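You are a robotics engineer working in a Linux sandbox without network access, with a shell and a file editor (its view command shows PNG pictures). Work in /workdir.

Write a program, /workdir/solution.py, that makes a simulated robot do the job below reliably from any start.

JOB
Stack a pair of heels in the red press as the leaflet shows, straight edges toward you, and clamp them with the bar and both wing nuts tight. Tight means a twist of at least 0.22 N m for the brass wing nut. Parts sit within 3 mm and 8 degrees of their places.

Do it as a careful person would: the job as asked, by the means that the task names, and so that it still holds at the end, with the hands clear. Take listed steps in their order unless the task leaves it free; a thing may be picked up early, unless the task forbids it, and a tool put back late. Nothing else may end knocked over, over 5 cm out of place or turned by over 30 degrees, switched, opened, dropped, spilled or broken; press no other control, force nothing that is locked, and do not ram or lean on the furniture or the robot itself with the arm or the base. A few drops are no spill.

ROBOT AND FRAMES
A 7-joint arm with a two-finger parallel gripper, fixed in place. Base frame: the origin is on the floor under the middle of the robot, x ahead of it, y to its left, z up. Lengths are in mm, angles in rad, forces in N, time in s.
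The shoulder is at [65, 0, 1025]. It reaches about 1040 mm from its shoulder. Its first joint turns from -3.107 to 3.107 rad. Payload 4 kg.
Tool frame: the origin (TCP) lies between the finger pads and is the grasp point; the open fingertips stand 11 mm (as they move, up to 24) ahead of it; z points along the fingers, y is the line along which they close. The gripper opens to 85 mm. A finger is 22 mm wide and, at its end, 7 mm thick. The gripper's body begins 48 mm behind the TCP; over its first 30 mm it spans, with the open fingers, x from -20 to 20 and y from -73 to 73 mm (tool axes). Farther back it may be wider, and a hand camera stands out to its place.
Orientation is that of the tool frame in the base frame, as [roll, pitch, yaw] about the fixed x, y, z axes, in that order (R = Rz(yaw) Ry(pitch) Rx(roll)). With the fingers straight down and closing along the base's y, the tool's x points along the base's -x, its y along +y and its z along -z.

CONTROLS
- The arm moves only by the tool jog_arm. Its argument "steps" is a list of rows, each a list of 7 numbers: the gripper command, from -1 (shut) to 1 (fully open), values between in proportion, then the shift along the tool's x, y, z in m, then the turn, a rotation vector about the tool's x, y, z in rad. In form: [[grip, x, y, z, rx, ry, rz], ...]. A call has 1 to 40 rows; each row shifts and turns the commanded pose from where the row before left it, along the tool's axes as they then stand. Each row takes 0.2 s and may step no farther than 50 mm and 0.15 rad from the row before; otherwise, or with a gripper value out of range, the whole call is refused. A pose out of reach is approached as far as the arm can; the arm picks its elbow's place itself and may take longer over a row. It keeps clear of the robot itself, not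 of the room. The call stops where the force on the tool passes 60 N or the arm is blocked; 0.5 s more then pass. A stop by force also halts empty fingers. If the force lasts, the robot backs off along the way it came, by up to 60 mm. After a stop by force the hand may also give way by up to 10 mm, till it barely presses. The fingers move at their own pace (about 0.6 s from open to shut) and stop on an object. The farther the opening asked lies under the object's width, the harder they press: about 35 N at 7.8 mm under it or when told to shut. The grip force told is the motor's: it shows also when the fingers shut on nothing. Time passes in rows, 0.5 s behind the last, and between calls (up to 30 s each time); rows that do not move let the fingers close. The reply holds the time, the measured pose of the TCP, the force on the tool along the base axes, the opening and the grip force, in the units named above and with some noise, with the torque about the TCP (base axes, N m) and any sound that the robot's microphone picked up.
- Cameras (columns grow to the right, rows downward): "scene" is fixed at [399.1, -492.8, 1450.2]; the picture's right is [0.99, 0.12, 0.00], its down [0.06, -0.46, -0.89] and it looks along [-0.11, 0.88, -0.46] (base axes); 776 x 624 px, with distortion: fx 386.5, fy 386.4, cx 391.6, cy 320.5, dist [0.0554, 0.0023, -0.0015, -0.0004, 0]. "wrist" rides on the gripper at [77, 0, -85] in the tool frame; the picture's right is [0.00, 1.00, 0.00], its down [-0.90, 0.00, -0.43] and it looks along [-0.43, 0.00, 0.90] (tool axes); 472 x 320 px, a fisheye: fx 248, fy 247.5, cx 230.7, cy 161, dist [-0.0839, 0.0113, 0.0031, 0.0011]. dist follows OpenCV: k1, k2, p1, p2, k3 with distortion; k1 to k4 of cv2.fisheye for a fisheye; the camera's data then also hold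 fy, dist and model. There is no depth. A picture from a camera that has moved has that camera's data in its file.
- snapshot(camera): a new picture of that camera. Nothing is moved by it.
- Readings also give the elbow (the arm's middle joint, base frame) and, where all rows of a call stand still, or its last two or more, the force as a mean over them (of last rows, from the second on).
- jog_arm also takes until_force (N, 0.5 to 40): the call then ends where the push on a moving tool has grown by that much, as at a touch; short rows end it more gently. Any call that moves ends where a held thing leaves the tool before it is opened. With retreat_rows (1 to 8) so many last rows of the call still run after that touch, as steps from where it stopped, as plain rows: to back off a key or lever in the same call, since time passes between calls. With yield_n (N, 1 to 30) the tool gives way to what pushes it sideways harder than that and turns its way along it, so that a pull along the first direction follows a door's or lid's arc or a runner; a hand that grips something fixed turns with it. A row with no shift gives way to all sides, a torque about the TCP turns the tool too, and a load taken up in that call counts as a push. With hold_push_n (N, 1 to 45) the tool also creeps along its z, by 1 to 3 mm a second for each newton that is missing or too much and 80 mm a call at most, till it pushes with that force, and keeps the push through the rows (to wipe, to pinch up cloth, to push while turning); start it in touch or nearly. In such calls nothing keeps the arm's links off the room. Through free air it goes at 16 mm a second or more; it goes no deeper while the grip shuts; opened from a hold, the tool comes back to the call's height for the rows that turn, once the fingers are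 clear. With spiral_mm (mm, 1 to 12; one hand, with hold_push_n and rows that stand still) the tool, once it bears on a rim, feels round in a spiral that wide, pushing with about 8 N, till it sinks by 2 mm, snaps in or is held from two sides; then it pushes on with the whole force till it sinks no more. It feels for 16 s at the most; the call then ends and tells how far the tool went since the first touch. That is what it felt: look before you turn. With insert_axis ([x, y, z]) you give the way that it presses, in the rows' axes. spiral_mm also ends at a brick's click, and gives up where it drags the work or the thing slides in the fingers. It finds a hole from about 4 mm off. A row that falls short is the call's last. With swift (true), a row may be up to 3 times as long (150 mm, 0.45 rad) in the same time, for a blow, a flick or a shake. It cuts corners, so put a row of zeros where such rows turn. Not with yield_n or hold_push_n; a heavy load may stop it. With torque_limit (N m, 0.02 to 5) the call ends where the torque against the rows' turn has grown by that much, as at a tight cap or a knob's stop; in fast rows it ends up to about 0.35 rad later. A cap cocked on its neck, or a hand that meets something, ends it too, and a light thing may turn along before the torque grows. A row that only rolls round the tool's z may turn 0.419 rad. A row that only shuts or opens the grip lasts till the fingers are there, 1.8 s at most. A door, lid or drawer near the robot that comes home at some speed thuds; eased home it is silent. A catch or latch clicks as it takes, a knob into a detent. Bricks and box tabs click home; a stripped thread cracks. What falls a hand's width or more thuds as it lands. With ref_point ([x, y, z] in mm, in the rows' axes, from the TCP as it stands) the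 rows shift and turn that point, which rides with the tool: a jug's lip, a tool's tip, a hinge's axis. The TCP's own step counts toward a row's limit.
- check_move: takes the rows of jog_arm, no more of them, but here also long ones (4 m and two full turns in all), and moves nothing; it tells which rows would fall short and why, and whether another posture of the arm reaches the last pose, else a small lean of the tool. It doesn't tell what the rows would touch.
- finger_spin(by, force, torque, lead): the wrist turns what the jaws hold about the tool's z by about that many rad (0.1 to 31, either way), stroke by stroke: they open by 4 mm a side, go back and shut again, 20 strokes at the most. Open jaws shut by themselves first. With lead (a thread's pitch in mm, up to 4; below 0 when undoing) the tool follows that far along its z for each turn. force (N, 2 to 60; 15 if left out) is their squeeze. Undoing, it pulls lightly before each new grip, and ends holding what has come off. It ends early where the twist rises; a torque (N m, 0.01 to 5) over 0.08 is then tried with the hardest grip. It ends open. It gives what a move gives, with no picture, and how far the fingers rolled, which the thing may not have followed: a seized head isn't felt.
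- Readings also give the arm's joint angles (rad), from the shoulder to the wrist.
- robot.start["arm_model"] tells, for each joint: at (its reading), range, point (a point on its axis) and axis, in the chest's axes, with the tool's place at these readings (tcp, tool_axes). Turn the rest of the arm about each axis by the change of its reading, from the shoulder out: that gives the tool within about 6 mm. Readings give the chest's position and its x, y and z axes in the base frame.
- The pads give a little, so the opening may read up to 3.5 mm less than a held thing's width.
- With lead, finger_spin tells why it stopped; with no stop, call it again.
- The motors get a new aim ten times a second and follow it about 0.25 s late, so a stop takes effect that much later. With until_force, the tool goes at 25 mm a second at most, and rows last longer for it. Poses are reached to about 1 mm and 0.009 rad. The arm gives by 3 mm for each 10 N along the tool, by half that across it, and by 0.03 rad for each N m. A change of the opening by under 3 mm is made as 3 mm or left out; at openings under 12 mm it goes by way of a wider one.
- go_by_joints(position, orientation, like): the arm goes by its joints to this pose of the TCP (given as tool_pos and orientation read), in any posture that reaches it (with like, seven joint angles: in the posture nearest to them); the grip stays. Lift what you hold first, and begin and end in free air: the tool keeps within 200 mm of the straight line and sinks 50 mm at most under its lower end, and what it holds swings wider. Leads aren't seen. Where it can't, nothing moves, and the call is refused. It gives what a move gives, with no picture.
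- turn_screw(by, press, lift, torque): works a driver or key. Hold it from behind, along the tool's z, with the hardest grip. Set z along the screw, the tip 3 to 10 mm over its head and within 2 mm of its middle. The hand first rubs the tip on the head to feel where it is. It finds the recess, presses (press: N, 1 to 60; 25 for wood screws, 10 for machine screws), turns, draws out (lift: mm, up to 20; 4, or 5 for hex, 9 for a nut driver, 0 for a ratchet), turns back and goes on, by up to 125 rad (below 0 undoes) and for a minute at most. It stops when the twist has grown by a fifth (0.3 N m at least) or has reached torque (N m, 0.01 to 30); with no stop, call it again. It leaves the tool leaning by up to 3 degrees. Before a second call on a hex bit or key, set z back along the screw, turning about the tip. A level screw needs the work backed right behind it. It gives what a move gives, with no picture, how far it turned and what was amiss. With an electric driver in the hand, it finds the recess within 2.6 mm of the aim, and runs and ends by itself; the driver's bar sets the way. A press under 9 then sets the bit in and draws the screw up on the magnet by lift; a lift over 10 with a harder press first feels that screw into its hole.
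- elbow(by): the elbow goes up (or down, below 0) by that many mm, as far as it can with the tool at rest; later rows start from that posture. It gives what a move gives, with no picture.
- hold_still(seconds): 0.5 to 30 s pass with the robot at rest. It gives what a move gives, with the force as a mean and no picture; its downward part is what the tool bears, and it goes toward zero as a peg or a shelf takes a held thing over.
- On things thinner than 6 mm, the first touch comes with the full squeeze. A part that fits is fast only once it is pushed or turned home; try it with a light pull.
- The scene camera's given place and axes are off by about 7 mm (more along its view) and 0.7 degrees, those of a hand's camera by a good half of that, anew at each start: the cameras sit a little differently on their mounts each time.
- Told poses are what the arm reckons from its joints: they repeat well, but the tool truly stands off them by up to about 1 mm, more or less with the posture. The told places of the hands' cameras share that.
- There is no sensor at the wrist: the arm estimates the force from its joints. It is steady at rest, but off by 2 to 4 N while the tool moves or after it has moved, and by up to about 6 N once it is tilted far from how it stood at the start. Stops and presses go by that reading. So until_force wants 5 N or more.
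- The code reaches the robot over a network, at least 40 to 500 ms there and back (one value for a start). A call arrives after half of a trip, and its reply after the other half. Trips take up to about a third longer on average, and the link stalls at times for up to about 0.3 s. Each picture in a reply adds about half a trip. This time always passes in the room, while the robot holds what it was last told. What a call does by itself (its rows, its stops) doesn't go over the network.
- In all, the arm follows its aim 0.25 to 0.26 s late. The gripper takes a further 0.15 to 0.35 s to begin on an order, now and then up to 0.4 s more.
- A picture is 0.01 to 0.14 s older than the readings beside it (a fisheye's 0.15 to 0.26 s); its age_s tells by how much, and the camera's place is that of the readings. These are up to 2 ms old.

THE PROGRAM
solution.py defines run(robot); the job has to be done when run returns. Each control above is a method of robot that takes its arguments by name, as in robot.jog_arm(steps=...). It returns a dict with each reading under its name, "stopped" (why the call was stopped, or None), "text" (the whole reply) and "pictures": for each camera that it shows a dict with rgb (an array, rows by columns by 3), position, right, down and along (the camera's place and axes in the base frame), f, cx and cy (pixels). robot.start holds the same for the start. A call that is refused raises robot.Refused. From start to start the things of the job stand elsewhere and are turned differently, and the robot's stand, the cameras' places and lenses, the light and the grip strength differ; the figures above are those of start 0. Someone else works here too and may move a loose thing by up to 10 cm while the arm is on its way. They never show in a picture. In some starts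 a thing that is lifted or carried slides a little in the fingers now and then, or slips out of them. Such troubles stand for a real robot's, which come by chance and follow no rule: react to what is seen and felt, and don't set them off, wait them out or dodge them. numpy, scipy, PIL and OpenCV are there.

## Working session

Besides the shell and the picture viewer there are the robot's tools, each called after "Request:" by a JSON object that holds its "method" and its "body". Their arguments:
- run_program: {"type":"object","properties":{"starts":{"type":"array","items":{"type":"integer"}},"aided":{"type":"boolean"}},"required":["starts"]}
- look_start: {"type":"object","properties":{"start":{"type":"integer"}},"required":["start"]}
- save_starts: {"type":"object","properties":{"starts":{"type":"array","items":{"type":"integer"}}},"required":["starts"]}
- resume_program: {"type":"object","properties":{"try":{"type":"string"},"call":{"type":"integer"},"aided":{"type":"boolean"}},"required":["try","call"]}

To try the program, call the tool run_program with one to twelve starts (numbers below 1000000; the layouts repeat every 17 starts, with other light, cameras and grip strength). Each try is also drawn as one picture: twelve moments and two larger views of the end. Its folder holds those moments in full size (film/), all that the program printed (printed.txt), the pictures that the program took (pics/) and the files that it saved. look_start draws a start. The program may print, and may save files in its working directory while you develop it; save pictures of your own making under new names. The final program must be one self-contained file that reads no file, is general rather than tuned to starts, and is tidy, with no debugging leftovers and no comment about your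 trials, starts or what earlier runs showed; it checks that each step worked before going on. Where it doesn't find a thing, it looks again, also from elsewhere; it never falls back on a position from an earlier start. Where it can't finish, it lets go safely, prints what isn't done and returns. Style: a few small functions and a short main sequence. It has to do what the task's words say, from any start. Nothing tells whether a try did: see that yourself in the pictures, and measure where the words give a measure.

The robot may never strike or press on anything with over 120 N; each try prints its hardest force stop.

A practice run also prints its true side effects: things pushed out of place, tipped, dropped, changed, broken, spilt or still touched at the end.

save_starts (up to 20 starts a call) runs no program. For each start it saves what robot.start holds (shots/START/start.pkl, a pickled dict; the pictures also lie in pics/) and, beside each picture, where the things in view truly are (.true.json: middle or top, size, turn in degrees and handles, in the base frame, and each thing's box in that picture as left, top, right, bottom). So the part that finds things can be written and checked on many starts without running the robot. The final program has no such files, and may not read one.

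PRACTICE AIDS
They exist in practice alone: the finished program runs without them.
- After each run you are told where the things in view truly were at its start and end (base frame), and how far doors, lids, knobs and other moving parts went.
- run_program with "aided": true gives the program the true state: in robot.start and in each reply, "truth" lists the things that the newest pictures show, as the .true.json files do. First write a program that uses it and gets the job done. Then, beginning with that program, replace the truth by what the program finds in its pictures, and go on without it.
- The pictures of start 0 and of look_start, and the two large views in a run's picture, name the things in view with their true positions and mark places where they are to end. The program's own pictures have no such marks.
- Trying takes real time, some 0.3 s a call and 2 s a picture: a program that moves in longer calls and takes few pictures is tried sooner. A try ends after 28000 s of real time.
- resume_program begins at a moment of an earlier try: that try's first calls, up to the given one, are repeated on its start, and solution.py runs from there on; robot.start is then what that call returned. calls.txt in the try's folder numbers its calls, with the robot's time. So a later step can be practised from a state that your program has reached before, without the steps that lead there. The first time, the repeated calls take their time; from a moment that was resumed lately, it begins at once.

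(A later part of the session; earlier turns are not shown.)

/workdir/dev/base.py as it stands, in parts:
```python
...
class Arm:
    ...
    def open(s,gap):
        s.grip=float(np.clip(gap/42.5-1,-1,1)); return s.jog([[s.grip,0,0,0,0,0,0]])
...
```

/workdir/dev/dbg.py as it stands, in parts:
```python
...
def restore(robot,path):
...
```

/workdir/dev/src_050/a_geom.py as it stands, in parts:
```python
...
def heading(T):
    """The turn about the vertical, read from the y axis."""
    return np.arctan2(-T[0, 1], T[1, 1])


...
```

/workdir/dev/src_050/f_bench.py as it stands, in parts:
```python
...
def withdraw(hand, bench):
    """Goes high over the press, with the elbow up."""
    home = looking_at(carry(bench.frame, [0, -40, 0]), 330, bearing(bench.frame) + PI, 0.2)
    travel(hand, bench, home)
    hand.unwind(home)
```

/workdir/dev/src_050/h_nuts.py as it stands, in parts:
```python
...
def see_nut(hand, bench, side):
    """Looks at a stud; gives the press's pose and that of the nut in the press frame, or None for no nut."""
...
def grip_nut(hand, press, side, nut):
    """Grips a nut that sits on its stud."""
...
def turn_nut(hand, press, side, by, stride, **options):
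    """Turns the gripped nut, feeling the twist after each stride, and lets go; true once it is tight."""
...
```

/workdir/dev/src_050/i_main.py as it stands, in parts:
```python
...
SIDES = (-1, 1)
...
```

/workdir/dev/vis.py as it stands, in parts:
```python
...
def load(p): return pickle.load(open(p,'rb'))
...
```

View /tmp/a.png

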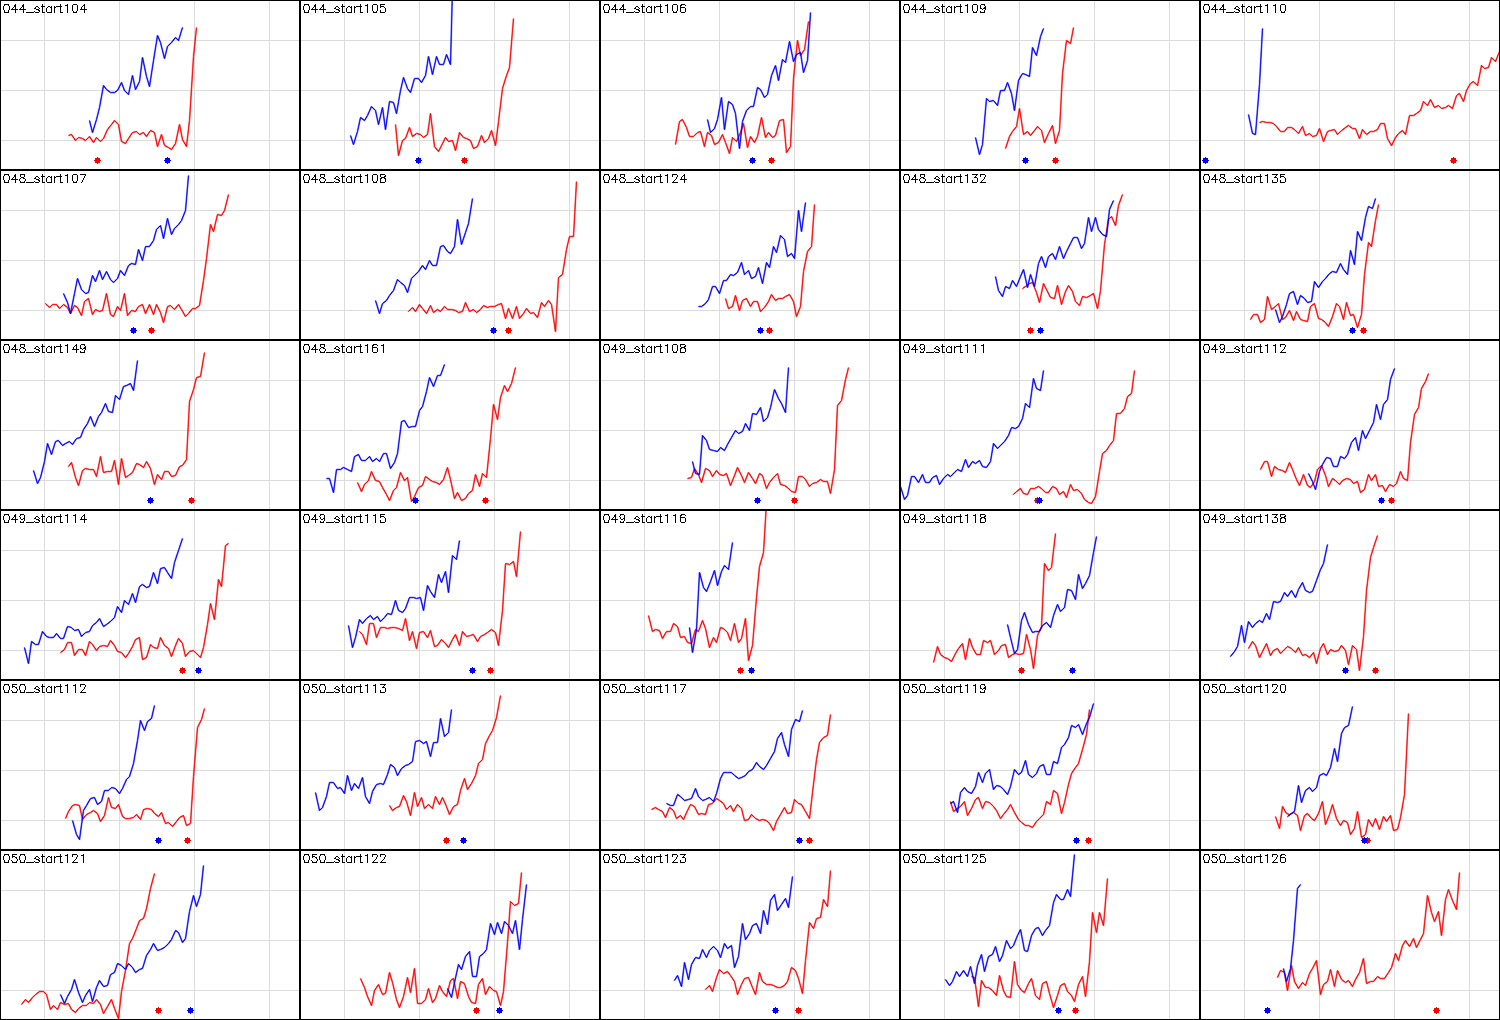

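```bash
cd /workdir/dev && cat src/h_nuts.py src/i_main.py && cat dbg.py e28.py mk.sh
```

```text
# ---------------------------------------------------------------- the wing nuts

BAR_TOP, PITCH = len(LAYERS) * LIFT + BAR, 1.25
TIGHT = 1.05        # N m as read: the 0.22 asked for, on top of the reading's error and the rub of the bar
TIP_UP = 1.2        # the hand's lean when it sets a nut on its foot


def stand_up(hand, bench):
    """Tips the hand over and sets a nut, held by its wing tips, on its foot; a dipped one is only laid level."""
    dip = np.arcsin(hand.load.pose[2, 2])
    for place, yaw in product(free_places(bench, bench.frame @ pose(y=-140)), (0, PI)):
        T = downward(heading(bench.frame) + yaw, dip if dip > 0.3 else TIP_UP)
        T[:3, 3] = place[:3, 3] - Part("nut", T @ hand.load.pose).place[:3, 3]
        if (in_reach(T) and in_reach(raised(T, 110)) and abs(posture(T)[4]) < 1.8
                and bench.room(carry(T, hand_points(60)) + [0, 0, 4]) > 20):
            break
    else:
        raise Trouble("there is no room to stand a nut up")
    over = raised(T, HEIGHTS[0] - bench.local(T)[2])
    level = pose(*over[:3, 3]) @ downward(heading(T))
    tipping = let_down(hand, bench, [level, *between(level, over, 0, 25)])
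    travel(hand, bench, tipping[0])
    hand.go(*tipping, raised(T, 15))
    touch_down(hand, T)
    note("stand", bench.local(place)[:2], yaw, dip, [round(bench.local(t)[2]) for t in tipping], six(inv(place) @ hand.pose @ hand.load.pose), hand.reply["t"])
    bench.loose.append(Part("nut", place @ pose(rz=heading(inv(place) @ let_go(hand, 18).place))))
    hand.go(over, level)


def wind(hand, axis, by, step, **options):
    """Turns the hand clockwise about an upright axis; tells why it stopped short, if it did."""
    count, axis = int(abs(by) / step) + 1, pose(*axis[:3, 3])
    return hand.follow([axis @ pose(rz=-by * (i + 1) / count) @ inv(axis) @ hand.aim for i in range(count)], **options)


def over_stud(press, side, yaw, up=0.0):
    """The tool pose in which the pads lie round the hub of a nut on a stud."""
    return pose(*carry(press, [side * STUD_X, 0, BAR_TOP + 3 + fingertip(2 * HUB) + up])) @ downward(yaw)


def see_nut(hand, bench, side):
    """Looks at a stud; gives the press's pose and that of the nut in the press frame, or None for no nut."""
    hand.opening = 60
    travel(hand, bench, over_stud(bench.press, side, heading(bench.press) + PI * (side > 0), 35))
    view = hand.look()
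    press = see_plate(view, bench, side)
    guesses = [press @ pose(side * STUD_X, 0, BAR_TOP + z, rz=turn) for z in (1, 5) for turn in np.arange(0, PI, PI / 10)]
    nut = fits(view, "nut", guesses, lambda guess: [0.3, 0.3, 3, 0, 0, 0.2])[0]
    note("nut", side, nut.share, six(inv(press) @ nut.pose), hand.reply["t"])
    return press, inv(press) @ nut.pose if nut.share > 0.55 else None


def grip_nut(hand, press, side, nut):
    """Grips a nut that sits on its stud."""
    if nut is None:
        raise Trouble("no nut is seen on the stud")
    yaw = min(heading(press @ nut) + np.array([0, PI]), key=lambda yaw: abs(posture(over_stud(press, side, yaw))[6]))
    hand.opening = 48
    hand.go(over_stud(press, side, yaw, 30))
    if hand.feel(over_stud(press, side, yaw), force=12, pace=5):
        raise Trouble("the fingers did not come down beside the nut")
    hand.grip(0)


def fetch_upright(hand, bench, side):
    """Takes a nut by its hub, standing it on its foot first if it lies on its side."""
    for _ in range(4):
        fetch(hand, bench, "nut", side)
        if not Part("nut", hand.pose @ hand.load.pose).on_its_side:
            return
        stand_up(hand, bench)
    raise Trouble("no nut stays on its foot")


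def thread_catches(hand, stud):
    """Turns the held nut on a stud under a light push, and pulls to see whether the thread holds it."""
    hand.feel(raised(hand.aim, -16), pace=1)
    note("touch", six(inv(stud) @ hand.pose @ hand.load.pose), hand.reply["joint angles"])
    wind(hand, stud, np.clip(hand.reply["joint angles"][6] + 2.6, 0.5, 2), 0.14, hold_push_n=10, torque_limit=0.6)
    note("wound", six(inv(stud) @ hand.pose @ hand.load.pose), hand.reply["wrist_force"], hand.reply["stopped"])
    height = hand.pose[2, 3]
    hand.feel(raised(hand.aim, 20), force=10, pace=1)
    note("pulled", hand.pose[2, 3] - height, hand.reply["wrist_force"], (hand.reply["stopped"] or "")[:50])
    return hand.pose[2, 3] < height + 3


def start_nut(hand, bench, side):
    """Gets a nut onto the thread of a stud. After a trouble one may be sitting there already."""
    seat = pose(side * STUD_X, 0, BAR_TOP)
    press, nut = see_nut(hand, bench, side) if "nut" in bench.fallen else (bench.press, None)
    if nut is None:
        fetch_upright(hand, bench, side)
        stud = line_up(hand, bench, turned_to(hand, seat, side), STUD_TOP)
    else:
        grip_nut(hand, press, side, nut)
        stud, hand.load, hand.taken_at = press @ seat, Part("nut", inv(hand.pose) @ press @ nut), hand.pose
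        bench.loose = [part for part in bench.loose if apart(part.place, stud) > 30]
    for _ in range(3):
        if thread_catches(hand, stud):
            bench.placed.append(let_go(hand, 30))
            return
        stud = line_up(hand, bench, turned_to(hand, seat, side), STUD_TOP)
        wind(hand, stud, hand.reply["joint angles"][6] - 1.5, 0.14)
    raise Trouble("the nut's thread did not catch")


def turn_nut(hand, press, side, by, stride, **options):
    """Turns the gripped nut, feeling the twist after each stride, and lets go; true once it is tight."""
    tight = False; log=[]
    while by > 0.05 and not tight:
        if posture(hand.aim)[6] < 0.2 - PI / 2:
            hand.grip(48)
            hand.go(over_stud(press, side, heading(hand.pose)))
            wind(hand, hand.aim, -PI, 0.41)
            hand.grip(0)
        if not 12 < hand.gap < 30:
            raise Trouble("the nut is not between the fingers")
        turn = min(by, stride, posture(hand.aim)[6] + PI / 2)
        wind(hand, hand.aim, turn, 0.3, **options)
        by -= turn
        pried_open = hand.gap > 25      # the wings force the jaws apart: a weak grip gives no more twist
        tight = hand.reply["torque"][2] > (TIGHT / 2 if pried_open else TIGHT)
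        log.append(f'{hand.reply["torque"][2]:.2f}/{hand.gap:.0f}')
    note(" turned", by, hand.reply["finger_force"], *log[-16:])
    hand.grip(48)
    hand.go(raised(hand.aim, 40))
    return tight


def run_down(hand, bench, side):
    """Spins a nut down till it all but touches the bar."""
    for _ in range(4):
        press, nut = see_nut(hand, bench, side)
        if nut is not None and nut[2, 3] < BAR_TOP + 0.7:
            return
        grip_nut(hand, press, side, nut)
        by = (nut[2, 3] - BAR_TOP + 0.4) / PITCH * 2 * PI
        if turn_nut(hand, press, side, by, PI, torque_limit=0.6) and nut[2, 3] < BAR_TOP + 2:
            return
    raise Trouble("the nut does not run down")


def tighten(hand, bench, side):
    press, nut = see_nut(hand, bench, side)
    grip_nut(hand, press, side, nut)
    tight = turn_nut(hand, press, side, 6 * PI, 0.12)
    _, nut = see_nut(hand, bench, side)
    if not tight or nut is None or nut[2, 3] > BAR_TOP + 2:
        raise Trouble("the nut does not come tight on the bar")


# ---------------------------------------------------------------- the job

SIDES = (-1, 1)
STEPS = ([(stack, kind, side) for kind in LAYERS for side in SIDES] + [(stack, "bar", -1)]
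         + [(step, side) for side in SIDES for step in (start_nut, run_down)] + [(tighten, side) for side in SIDES])


def clear_hand(hand, bench):
    """Puts back what is still in the fingers and gets the hand out of the way."""
    hand.follow([hand.aim] * 3)
    if hand.load and hand.gap > hand.opening + 2 and not hand.feel(raised(hand.aim, 30), force=20, pace=3):
        travel(hand, bench, raised(hand.taken_at, 20))
        hand.feel(raised(hand.taken_at, -10), force=5)
    hand.load = None
    hand.grip(max(hand.gap + 10, 30))
    withdraw(hand, bench)


def insist(step, hand, bench, *details):
    """Does a step; after a trouble it frees the hand, looks over the bench anew and tries again."""
    for troubles in range(8):
        try:
            if troubles:
                clear_hand(hand, bench)
                survey(hand, bench)
            elif abs(hand.reply["joint angles"][2]) > 0.6:
                withdraw(hand, bench)
            return step(hand, bench, *details)
        except (Trouble, hand.robot.Refused) as trouble:
            print(f"{step.__name__} {details}: {trouble}")
            bench.fallen = {details[0] if step is stack else "nut"}
            keep(f"trouble{ncalls()}", hand, bench)
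    clear_hand(hand, bench)
    raise Trouble("a step failed again and again")


def run(robot):
    hand, to_do = Hand(counted(robot)), list(STEPS)
    try:
        bench = Bench(calibrate(hand, find_press(hand)))
        insist(survey, hand, bench)
        note([(p.kind, *bench.local(p.place)[:2].round().astype(int).tolist()) for p in bench.loose])
        while to_do:
            keep(f"step{len(STEPS) - len(to_do)}", hand, bench)
            insist(to_do[0][0], hand, bench, *to_do[0][1:])
            to_do.pop(0)
        withdraw(hand, bench)
        print("Done: both heels are stacked and clamped.")
    except (Trouble, robot.Refused) as trouble:
        print(f"Stopped, as {trouble}. Not done:", [(step.__name__, *details) for step, *details in to_do])

# ---- development only
import pickle
np.set_printoptions(precision=2,suppress=True,linewidth=170)
def six(T): return np.r_[T[:3,3],np.degrees(Rotation.from_matrix(T[:3,:3]).as_euler('xyz'))]
def rep(n,h):
    r=h.reply; print(n,r['t'],six(h.pose),'F',r['wrist_force'],r['torque'],'gap',r['finger_gap'],r['finger_force'],(r['stopped'] or '')[:70],[l for l in r['text'].split('\n') if 'ound' in l and 'stopped' not in l])
_look=Hand.look; _n=[0]
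def _lk(self):
    import sys
    v=_look(self); _n[0]+=1; who=sys._getframe(1).f_code.co_name
    pickle.dump(dict(pic=v.lens,offset=self.offset,mount=self.mount,pose=self.pose,gap=self.gap,t=self.reply['t'],who=who),open(f'v{_n[0]:03d}_{who}.pkl','wb'))
    return v
Hand.look=_lk
def note(*a):  # QUIET
    t=' '.join(str(round(x,2) if isinstance(x,float) else x) for x in a)
    open('notes.txt','a').write(t+'\n')
    if t.startswith(('missed','nudge','spiral','not ',' turned')): print(t[:130],flush=True)
def dump(name,**k): pickle.dump(k,open(name+'.pkl','wb'))
def ncalls():
    return _calls[0]
_calls=[0]
def counted(robot):
    class R:
        def __getattr__(self,k):
            f=getattr(robot,k)
            if k in('start','Refused'): return f
            def g(*a,**kw):
                _calls[0]+=1
                r=f(*a,**kw)
                import sys
                if k!='snapshot':
                    st=np.array(kw.get('steps',[[0]*7]))
                    who='<'.join(sys._getframe(i).f_code.co_name for i in (3,4))
                    open('log.txt','a').write(f"{_calls[0]} {r['t']} {who} {k[:3]} n{len(st)} d{(st[:,1:4].sum(0)*1000).round(1).tolist()} { {a:round(b,2) for a,b in kw.items() if isinstance(b,(int,float))} } {r['tool_pos']} F{r['wrist_force']} T{r['torque']} g{r['finger_gap']}/{r['finger_force']} {(r['stopped'] or '')[:90]} {[l for l in r['text'].split(chr(10)) if l.startswith(('mean force','sound','heard'))]}\n")
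                return r
            return g
    return R()
def keep(name,hand,bench):
    if name.startswith('trouble'): print('  call',ncalls())
    note('KEEP',name,ncalls(),hand.reply['t'])
    dump('state_'+name,mount=hand.mount,offset=hand.offset,opening=hand.opening,aim=hand.aim,press=bench.press,paper=bench.paper_from,leaflets=bench.leaflets,
         loose=[(p.kind,p.pose) for p in bench.loose],placed=[(p.kind,p.pose) for p in bench.placed],calls=ncalls(),load=hand.load and (hand.load.kind,hand.load.pose),taken_at=hand.taken_at,fallen=bench.fallen)
def restore(robot,path):
    d=pickle.load(open('/workdir/runs/'+path+'.pkl','rb'))
    hand=Hand.__new__(Hand); hand.robot=counted(robot); hand.load=Part(*d['load']) if d.get('load') else None; hand.taken_at=d.get('taken_at'); hand.read(robot.start); _calls[0]=d.get('calls',0)
    hand.mount,hand.offset,hand.opening=d['mount'],d['offset'],d['opening']
    if 'aim' in d: hand.aim=d['aim']
    bench=Bench(d['press'])
    if 'paper' in d: bench.paper_from,bench.leaflets=d['paper'],d['leaflets']
    bench.loose=[Part(*p) for p in d['loose']]; bench.placed=[Part(*p) for p in d['placed']]
    bench.fallen=d.get('fallen',set())
    return hand,bench

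CASES={'037_start8/state_step9':[(start_nut,-1),(start_nut,1)],'037_start4/state_step9':[(start_nut,-1)],
       '037_start15/state_step11':[(start_nut,1)],'037_start11/state_step11':[(start_nut,1)],'037_start9/state_step11':[(start_nut,1)]}
def run(robot):
    def off(k): return np.linalg.norm(pickle.load(open('/workdir/runs/'+k+'.pkl','rb'))['aim'][:3,3]-robot.start['tool_pos'])
    k=min(CASES,key=off); print(k,off(k))
    hand,bench=restore(robot,k)
    for step,*d in CASES[k]:
        insist(step,hand,bench,*d)
    print(open('notes.txt').read())
#!/bin/sh
cd /workdir/dev; cat src/*.py "$@" > ../solution.py; python3 -m py_compile ../solution.py
```

View /tmp/a.png

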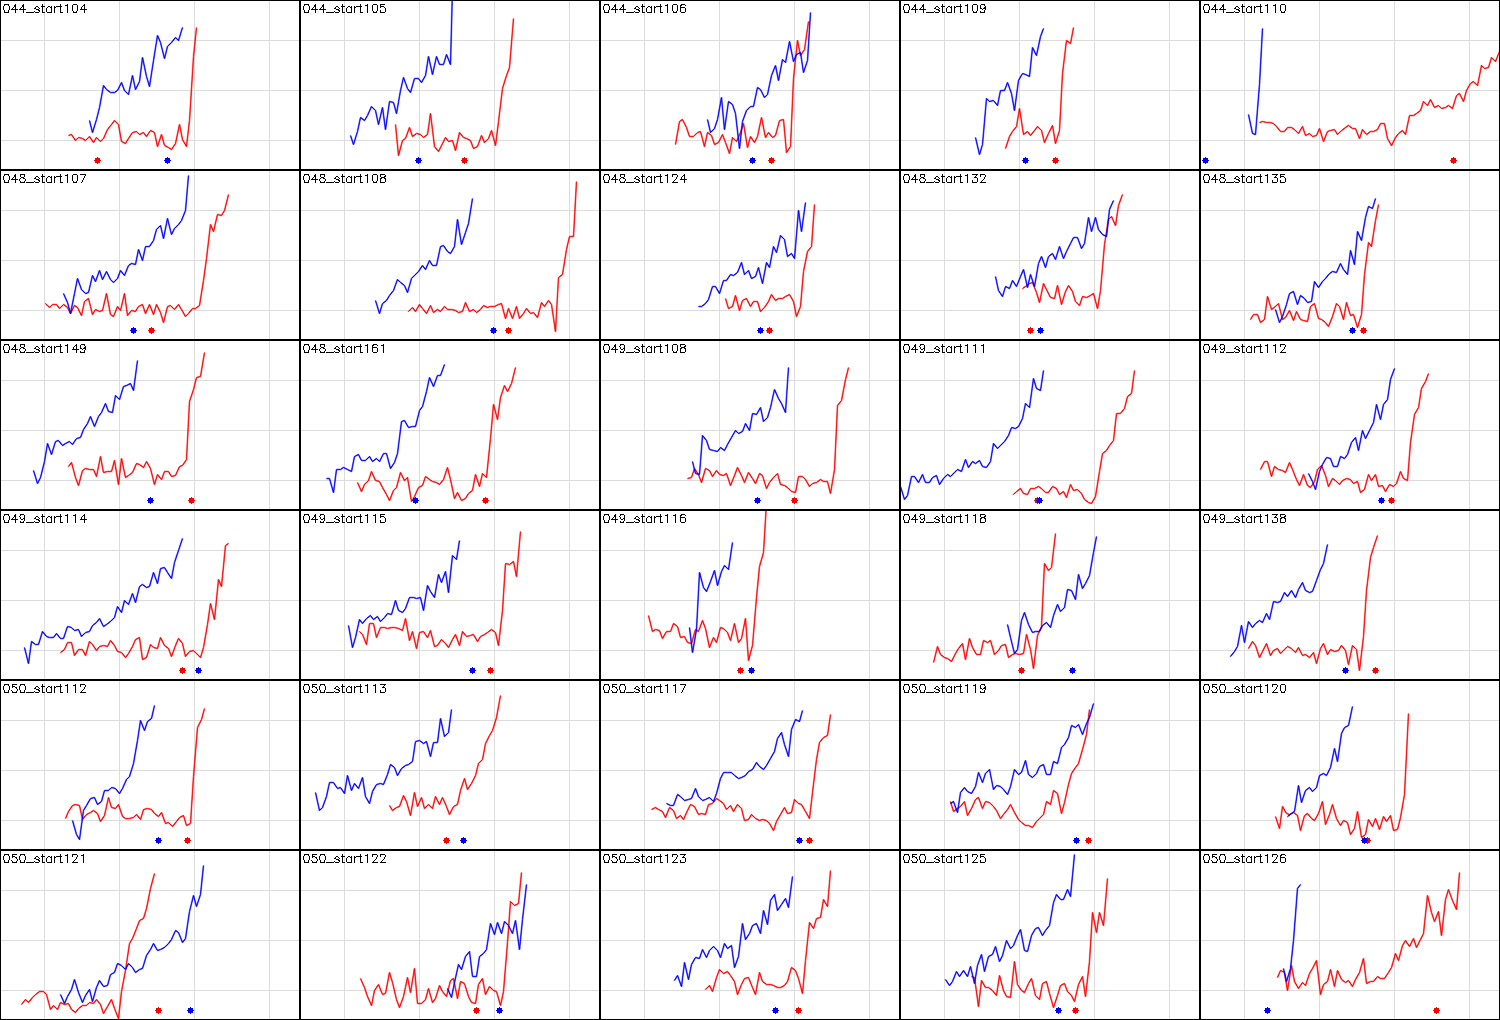

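```bash
cd /workdir && ls runs/050_start126 | grep -v '^v0\|^state' ; grep -n "KEEP step1[34]\|^nut \| turned" runs/050_start126/notes.txt | tail -14; grep "KEEP step13" runs/044_start110/notes.txt runs/050_start117/notes.txt runs/049_start114/notes.txt; cat dev/t39.py; cat dev/src/d_hand.py
```

```text
calls.txt
film
film.png
log.txt
notes.txt
pics
printed.txt
solution.py
110:nut -1 0.9 [-95.85   0.24  50.45  -0.    -0.    68.56] 617.4
111: turned 0.0 28.2 0.10/17 0.17/17 0.18/17 0.09/17 0.15/16 0.13/16 0.23/16 0.28/16 0.26/16 0.07/16 0.00/16 0.08/16
112:nut -1 0.83 [-95.92   0.23  44.     0.     0.   106.95] 745.5
132:nut 1 0.9 [ 95.77   0.23  50.54  -0.    -0.   105.47] 873.2
133: turned 0.0 28.3 0.28/17 0.18/17 0.14/17 0.03/16 0.12/16 0.13/16 0.02/16 0.10/16 0.13/16 0.08/16 0.13/16 0.03/16
134:nut 1 0.88 [ 95.8    0.23  43.67   0.    -0.   106.24] 1001.5
135:KEEP step13 553 1001.5
136:nut -1 0.87 [-95.88   0.23  43.81   0.    -0.   107.21] 1015.8
137: turned 12.61 27.8 0.50/16 0.44/16 0.52/16 0.43/16 0.51/17 0.57/17 0.95/17 0.78/17 0.69/17 0.79/17 0.55/17 0.91/17 1.01/17 0.90/18 0.81/18 1.18/18
138:nut -1 0.8 [-95.93   0.15  42.72   0.    -0.   143.23] 1085.8
139:KEEP step14 627 1085.8
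140:nut 1 0.84 [ 95.82   0.22  43.77   0.    -0.   106.4 ] 1102.0
141: turned 18.13 27.4 0.22/17 0.09/16 0.22/16 0.50/16 1.02/18 1.06/20
142:nut 1 0.87 [ 95.81   0.2   43.85  -0.     0.   102.13] 1121.3
runs/044_start110/notes.txt:KEEP step13 554 1063.1
runs/050_start117/notes.txt:KEEP step13 634 1167.9
runs/049_start114/notes.txt:KEEP step13 571 1125.2
from lib import *
import re
runs=[r for r in sorted(glob.glob('../runs/0[45][0489]_start*')) if os.path.exists(r+'/state_step14.pkl')]
tiles=[]
for run in runs[-30:]:
    notes=open(run+'/notes.txt').read().split('KEEP step13')[1]
    c13=int(notes.split()[0]); c14=int(notes.split('KEEP step14')[1].split()[0])
    nz=[[float(x) for x in re.findall(r'-?\d+\.?\d*',l.split('[')[1].split(']')[0])] for l in notes.split('\n') if l.startswith('nut ')]
    seq=[[],[]]
    for l in open(run+'/log.txt'):
        n=int(l.split()[0])
        if n>c13 and 'wind<turn_nut jog n1 ' in l:
            seq[n>c14].append((float(re.search(r'T\[(.*?)\]',l).group(1).split(',')[2]),float(re.search(r' g([\d.]+)/',l).group(1))))
    im=np.full((170,300,3),255,np.uint8)
    px=lambda z,t:(int((44.3-z)*150),int(140-t*100))
    for z in (44,43.5,43,42.5): cv2.line(im,px(z,-.3),px(z,1.4),(220,220,220))
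    for t in (0,.5,1): cv2.line(im,px(44.3,t),px(42,t),(220,220,220))
    for k,col in ((0,(255,0,0)),(1,(0,0,255))):
        z0=nz[0][2] if k==0 else nz[-2][2]
        pts=[px(z0-(i+1)*0.12*1.25/2/PI,t) for i,(t,g) in enumerate(seq[k])]
        cv2.polylines(im,[np.array(pts)],False,col,1,cv2.LINE_AA)
        z1=nz[1][2] if k==0 else nz[-1][2]; cv2.circle(im,px(z1,-0.2),3,col,-1)
    cv2.putText(im,run[8:],(2,12),0,0.4,(0,0,0)); cv2.rectangle(im,(0,0),(299,169),(0,0,0)); tiles.append(im)
while len(tiles)%5: tiles.append(np.full((170,300,3),255,np.uint8))
cv2.imwrite('/tmp/a.png',np.vstack([np.hstack(tiles[i:i+5]) for i in range(0,len(tiles),5)])[...,::-1])


# ---------------------------------------------------------------- the arm

SHOULDER = np.array([60.0, 0, 1025])
UPPER_ARM, FOREARM, WRIST = 421.0, 314.0, 310.0
CAMERA = np.array([76.6, 0, -85])


def fingertip(gap):
    """How far the fingertips stand ahead of the TCP."""
    return np.interp(gap, [0, 21, 38, 51, 60, 70, 85], [24.2, 24.4, 22.8, 20.9, 18.9, 16.2, 11.1])


def hand_points(gap):
    """Points on the fingers, the gripper's body and the camera, in the tool frame."""
    tip, side = fingertip(gap), gap / 2
    fingers = [(tip, 11, side), (tip, 11, side + 7), (tip - 7, 11, side + 12), (tip - 18, 11, side + 13),
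               (tip - 40, 14, side + 26), (-48, 20, max(side + 31, 62)), (-78, 20, 66)]
    points = [(x * wide, y * out, z) for z, wide, out in fingers for x in np.linspace(-1, 1, 9) for y in (-1, 1)]
    return np.vstack([points, prism(circle(0, 0, 40), -78, -140), prism(circle(0, 0, 50), -160, -WRIST),
                      prism(box(22, 28), 8, -25) + CAMERA])


def bearing(T):
    return np.arctan2(T[1, 3] - SHOULDER[1], T[0, 3] - SHOULDER[0])


def posture(T):
    """The joint angles that give a pose with the elbow straight up."""
    x, y, z = carry(T, [0, 0, -WRIST]) - SHOULDER
    bend = np.arccos(np.clip((x * x + y * y + z * z - UPPER_ARM ** 2 - FOREARM ** 2)
                             / (2 * UPPER_ARM * FOREARM), -1, 1))
    rise = np.arctan2(np.hypot(x, y), z) - np.arctan2(FOREARM * np.sin(bend), UPPER_ARM + FOREARM * np.cos(bend))
    R = (inv(pose(ry=rise + bend, rz=np.arctan2(y, x))) @ T)[:3, :3]
    return np.array([np.arctan2(y, x), rise, 0, bend, -np.arctan2(R[1, 2], R[0, 2]),
                     np.arccos(np.clip(R[2, 2], -1, 1)), -np.arctan2(-R[2, 1], R[2, 0])])


def in_reach(T, spare=0.0):
    """Whether the arm reaches a pose, with so many rad to spare in its joints."""
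    joints = posture(T)
    return 0.45 + spare < joints[3] < 2.42 - spare and joints[5] < 1.95 and abs(joints[6]) < 2.7 - spare


def looking_at(point, distance, yaw, lean=0.0):
    """The tool pose that has a point in the open upper part of the hand camera's picture."""
    T = downward(yaw, lean)
    T[:3, 3] = point - carry(T, CAMERA + distance * np.array([-0.2, 0, 0.98]))
    return T


def between(start, goal, turn, pace):
    """Evenly spaced poses up to a goal, turning about the vertical by `turn`."""
    tilts = [Rotation.from_matrix((pose(rz=-heading(T)) @ T)[:3, :3]) for T in (start, goal)]
    tilt, shift = (tilts[0].inv() * tilts[1]).as_rotvec(), (goal - start)[:3, 3]
    count = int(max(np.linalg.norm(shift) / pace, (abs(turn) + np.linalg.norm(tilt)) / 0.14)) + 1
    poses = []
    for s in np.arange(1, count + 1) / count:
        T = pose(*start[:3, 3] + s * shift, rz=heading(start) + s * turn)
        T[:3, :3] = T[:3, :3] @ (tilts[0] * Rotation.from_rotvec(s * tilt)).as_matrix()
        poses.append(T)
    return poses


class Hand:
    """The robot's tool. `aim` is the commanded pose and `pose` the measured one.

    `load` is the part that it holds, posed in the tool frame, and `taken_at` where it took it.
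    """

    def __init__(self, robot):
        self.robot, self.mount, self.load, self.taken_at = robot, np.eye(4), None, None
        self.read(robot.start)
        self.opening = min(self.gap, 85.0)
        self.offset = robot.start["pictures"]["wrist"]["position"] - carry(self.pose, CAMERA)

    def read(self, reply):
        self.reply, self.gap = reply, reply["finger_gap"]
        self.aim = self.pose = pose(*reply["tool_pos"], *reply["orientation"])

    def look(self):
        self.follow([self.aim] * 2)
        return View(self.robot.snapshot(camera="wrist")["pictures"]["wrist"], self.offset, self.mount)

    def path(self, goals, pace):
        """Poses from the aim through goals, turning the way round that the last joint allows."""
        poses = [self.aim]
        for goal in goals:
            turn = wrap(heading(goal) - heading(poses[-1]))
            leg = between(poses[-1], goal, turn, pace)
            last_joint = np.unwrap([self.reply["joint angles"][6]] + [posture(T)[6] for T in poses + leg])
            if abs(last_joint[-1]) > PI and abs(turn) > 0.3:
                leg = between(poses[-1], goal, turn - 2 * PI * np.sign(turn), pace)
            poses += leg + [goal]
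        return poses[1:-1]

    def rows(self, poses):
        steps = [inv(A) @ B for A, B in zip([self.aim, *poses], poses)]
        return [np.r_[self.opening / 42.5 - 1, S[:3, 3] / 1000,
                      Rotation.from_matrix(S[:3, :3]).as_rotvec()].tolist() for S in steps]

    def follow(self, poses, **options):
        """Runs through poses; tells why the arm stopped short, if it did."""
        for i in range(0, len(poses), 40):
            part = poses[i:i + 40]
            self.read(self.robot.jog_arm(steps=self.rows(part), **options))
            if self.load and "left the tool" in (self.reply["stopped"] or ""):
                self.load = None
                raise Trouble("the part slipped out of the fingers")
            if self.reply["stopped"]:
                return self.reply["stopped"]
            if np.linalg.norm((self.pose - part[-1])[:3, 3]) < 6 and "hold_push_n" not in options:
                self.aim = part[-1]
        return None

    def complete(self, poses):
        """Runs through poses, and makes up for a small miss at the end."""
        stopped = self.follow(poses)
        if not stopped and 6 <= np.linalg.norm((self.pose - poses[-1])[:3, 3]) < 15:
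            stopped = self.follow(self.path(poses[-1:], 10))
        if stopped or np.linalg.norm((self.pose - poses[-1])[:3, 3]) >= 6:
            raise Trouble(f"the arm did not get there ({stopped or 'out of reach'})")

    def go(self, *goals):
        self.complete(self.path(goals, 40))

    def feel(self, goal, force=6, pace=2):
        """Moves gently toward a goal; true if it touched something on the way."""
        return bool(self.follow(self.path([goal], pace), until_force=force))

    def grip(self, opening):
        self.opening = float(np.clip(opening, 0, 85))
        self.follow([self.aim])

    def unwind(self, goal):
        """Goes to a pose high over the bench and brings the elbow back up; false if the arm cannot."""
        try:
            self.read(self.robot.go_by_joints(
                position=goal[:3, 3].tolist(), like=posture(goal).tolist(),
                orientation=Rotation.from_matrix(goal[:3, :3]).as_euler("xyz").tolist()))
        except self.robot.Refused:
            return False
        self.follow(self.path([goal], 40))
        return True
```

```bash
cd /workdir/dev && cat > e40.py <<'EOF'

CASES=['050_start126','044_start110','050_start117','049_start114']
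def run(robot):
    def off(k): return np.linalg.norm(pickle.load(open('/workdir/runs/'+k+'/state_step13.pkl','rb'))['aim'][:3,3]-robot.start['tool_pos'])
    k=min(CASES,key=off); print(k,off(k))
    hand,bench=restore(robot,k+'/state_step13')
    done=0
    for i in range(14):
        side=SIDES[i%2]
        press,nut=see_nut(hand,bench,side)
        print(side,round(nut[2,3],2),round(np.degrees(heading(nut))%180),end=' ')
        grip_nut(hand,press,side,nut)
        done=done+1 if turn_nut(hand,press,side,1.4,0.12) else 0
        if done>=3: break
    for side in SIDES:
        press,nut=see_nut(hand,bench,side)
        print(side,round(nut[2,3],2),round(np.degrees(heading(nut))%180))
    withdraw(hand,bench)
EOF
./mk.sh dbg.py e40.py
```

```text
(no output)
```

Request:
{"method": "resume_program", "body": {"try": "050_start126", "call": 553}}

```text
start 126: the program ran to its end; ended at 1193 s after 132 calls; force stops 0; side effects: none; picture: runs/051_start126/film.png
truly, at the start (base frame, mm): cream heel lift middle [332.0, 704.0, 744.0], turned 66.0 degrees; cream heel lift middle [485.0, 154.0, 744.0], turned 65.0 degrees; orange heel lift middle [414.0, 232.0, 744.0], turned 31.0 degrees; orange heel lift middle [288.0, 594.0, 744.0], turned -28.0 degrees; brown heel lift middle [184.0, 697.0, 744.0], turned -39.0 degrees; brown heel lift middle [529.0, 336.0, 744.0], turned 122.0 degrees; black top piece middle [571.0, 242.0, 744.0], turned -164.0 degrees; black top piece middle [495.0, 524.0, 744.0], turned 176.0 degrees; press bar middle [273.0, 406.0, 746.0], turned -27.0 degrees; brass wing nut middle [389.0, 645.0, 748.0], turned 118.0 degrees; brass wing nut middle [539.0, 437.0, 748.0], turned -35.0 degrees
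truly, at the end (base frame, mm): cream heel lift middle [428.0, 450.0, 756.0], turned -44.0 degrees; cream heel lift middle [372.0, 506.0, 756.0], turned -45.0 degrees; orange heel lift middle [427.0, 449.0, 764.0], turned -45.0 degrees; orange heel lift middle [372.0, 505.0, 764.0], turned -45.0 degrees; brown heel lift middle [427.0, 449.0, 772.0], turned -45.0 degrees; brown heel lift middle [371.0, 505.0, 772.0], turned -45.0 degrees; black top piece middle [426.0, 448.0, 780.0], turned -45.0 degrees; black top piece middle [370.0, 504.0, 780.0], turned -45.0 degrees; press bar middle [398.0, 476.0, 790.0], turned -45.0 degrees; brass wing nut middle [466.0, 408.0, 806.0], turned -46.0 degrees; brass wing nut middle [330.0, 544.0, 806.0], turned 37.0 degrees; heel leaflet middle [592.0, 669.0, 873.0], turned -45.0 degrees
050_start126 1.1364681072057048
-1 43.84 107  turned 0.0 27.5 0.17/17 0.23/17 0.15/17 0.16/17 0.31/17 0.13/17 0.15/17 0.08/17 0.22/17 0.11/17 0.02/17 0.21/17
1 43.6 106  turned 0.0 27.7 0.17/17 0.24/17 0.15/17 0.35/17 0.20/17 0.17/17 0.23/17 0.13/17 0.18/17 0.17/17 0.32/17 0.32/17
-1 43.64 27  turned 0.0 27.5 -0.08/17 -0.06/17 0.25/17 0.01/17 0.04/17 0.10/17 0.05/17 0.26/17 0.22/17 0.11/17 -0.08/17 0.08/17
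1 43.49 28  turned 0.32 28.1 0.10/17 0.02/17 0.24/17 0.12/17 0.11/17 0.10/16 0.13/16 0.57/17 1.23/18
-1 43.53 129  turned 0.0 28.1 0.18/17 0.06/16 0.12/16 0.44/16 0.73/17 0.73/17 0.81/17 0.92/17 0.84/17 1.05/18 0.95/18 1.22/18
1 43.63 0  turned 0.68 27.8 0.11/17 0.05/16 0.17/16 0.32/16 0.80/18 1.33/21
-1 43.28 82
1 43.86 179
```

Request:
{"method": "resume_program", "body": {"try": "050_start117", "call": 634}}

```text
start 117: the program ran to its end; ended at 1473 s after 209 calls; force stops 0; side effects: none; picture: runs/052_start117/film.png
truly, at the start (base frame, mm): cream heel lift middle [324.0, 635.0, 744.0], turned -155.0 degrees; cream heel lift middle [463.0, 201.0, 744.0], turned -143.0 degrees; orange heel lift middle [510.0, 314.0, 744.0], turned -103.0 degrees; orange heel lift middle [231.0, 593.0, 744.0], turned -31.0 degrees; brown heel lift middle [273.0, 717.0, 744.0], turned 96.0 degrees; brown heel lift middle [524.0, 469.0, 744.0], turned -29.0 degrees; black top piece middle [613.0, 369.0, 744.0], turned 174.0 degrees; black top piece middle [361.0, 788.0, 744.0], turned -144.0 degrees; press bar middle [311.0, 351.0, 746.0], turned -28.0 degrees; brass wing nut middle [294.0, 490.0, 748.0], turned 144.0 degrees; brass wing nut middle [567.0, 254.0, 748.0], turned 88.0 degrees
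truly, at the end (base frame, mm): cream heel lift middle [427.0, 451.0, 756.0], turned -44.0 degrees; cream heel lift middle [373.0, 505.0, 756.0], turned -45.0 degrees; orange heel lift middle [372.0, 504.0, 764.0], turned -45.0 degrees; orange heel lift middle [426.0, 449.0, 764.0], turned -45.0 degrees; brown heel lift middle [426.0, 449.0, 772.0], turned -45.0 degrees; brown heel lift middle [371.0, 505.0, 772.0], turned -45.0 degrees; black top piece middle [371.0, 504.0, 780.0], turned -45.0 degrees; black top piece middle [426.0, 449.0, 780.0], turned -45.0 degrees; press bar middle [398.0, 477.0, 790.0], turned -45.0 degrees; brass wing nut middle [466.0, 408.0, 806.0], turned 126.0 degrees; brass wing nut middle [330.0, 544.0, 806.0], turned -136.0 degrees; heel leaflet middle [597.0, 631.0, 873.0], turned -42.0 degrees
050_start117 1.1236435234607018
-1 43.85 23  turned 0.0 37.0 0.11/17 0.07/17 0.00/17 0.07/17 0.14/17 0.17/17 0.10/17 0.09/17 0.07/17 0.02/17 0.10/17 0.03/17
1 43.95 64  turned 0.0 36.8 0.26/17 0.19/17 0.21/17 0.15/17 0.18/17 0.12/17 0.09/17 0.11/17 0.04/17 0.03/17 -0.03/17 0.01/17
-1 43.84 122  turned 0.0 36.6 0.38/17 0.30/17 0.26/17 0.16/17 0.17/17 0.13/17 0.16/17 0.26/17 0.27/17 0.29/17 0.23/17 0.22/17
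1 43.48 165  turned 0.0 37.0 0.19/17 0.30/17 0.22/17 0.24/17 0.13/17 0.20/17 0.09/17 0.06/17 0.24/17 0.21/17 0.21/17 0.20/17
-1 43.39 43  turned 0.0 36.6 0.18/17 0.19/17 0.24/17 0.18/17 0.12/17 0.11/17 0.16/17 -0.02/17 0.08/17 0.03/17 0.04/17 0.00/17
1 43.45 84  turned 0.0 37.0 0.23/17 0.15/17 0.19/17 0.22/17 0.23/17 0.25/17 0.18/17 0.16/17 0.21/17 0.20/17 0.25/17 0.17/17
-1 43.53 143  turned 0.0 36.8 0.13/17 0.17/17 0.18/17 0.17/17 0.19/17 0.26/17 0.22/17 0.21/17 0.23/17 0.10/16 0.30/16 0.55/16
1 42.98 5  turned 0.68 36.9 0.21/17 0.11/16 0.10/16 0.33/16 0.91/17 1.12/17
-1 43.28 90  turned 0.8 36.5 0.21/17 0.10/16 0.15/16 0.52/16 1.29/18
1 43.06 174  turned 0.8 37.1 0.30/17 0.16/16 0.22/16 0.58/16 1.07/17
-1 43.15 89
1 43.08 171
```

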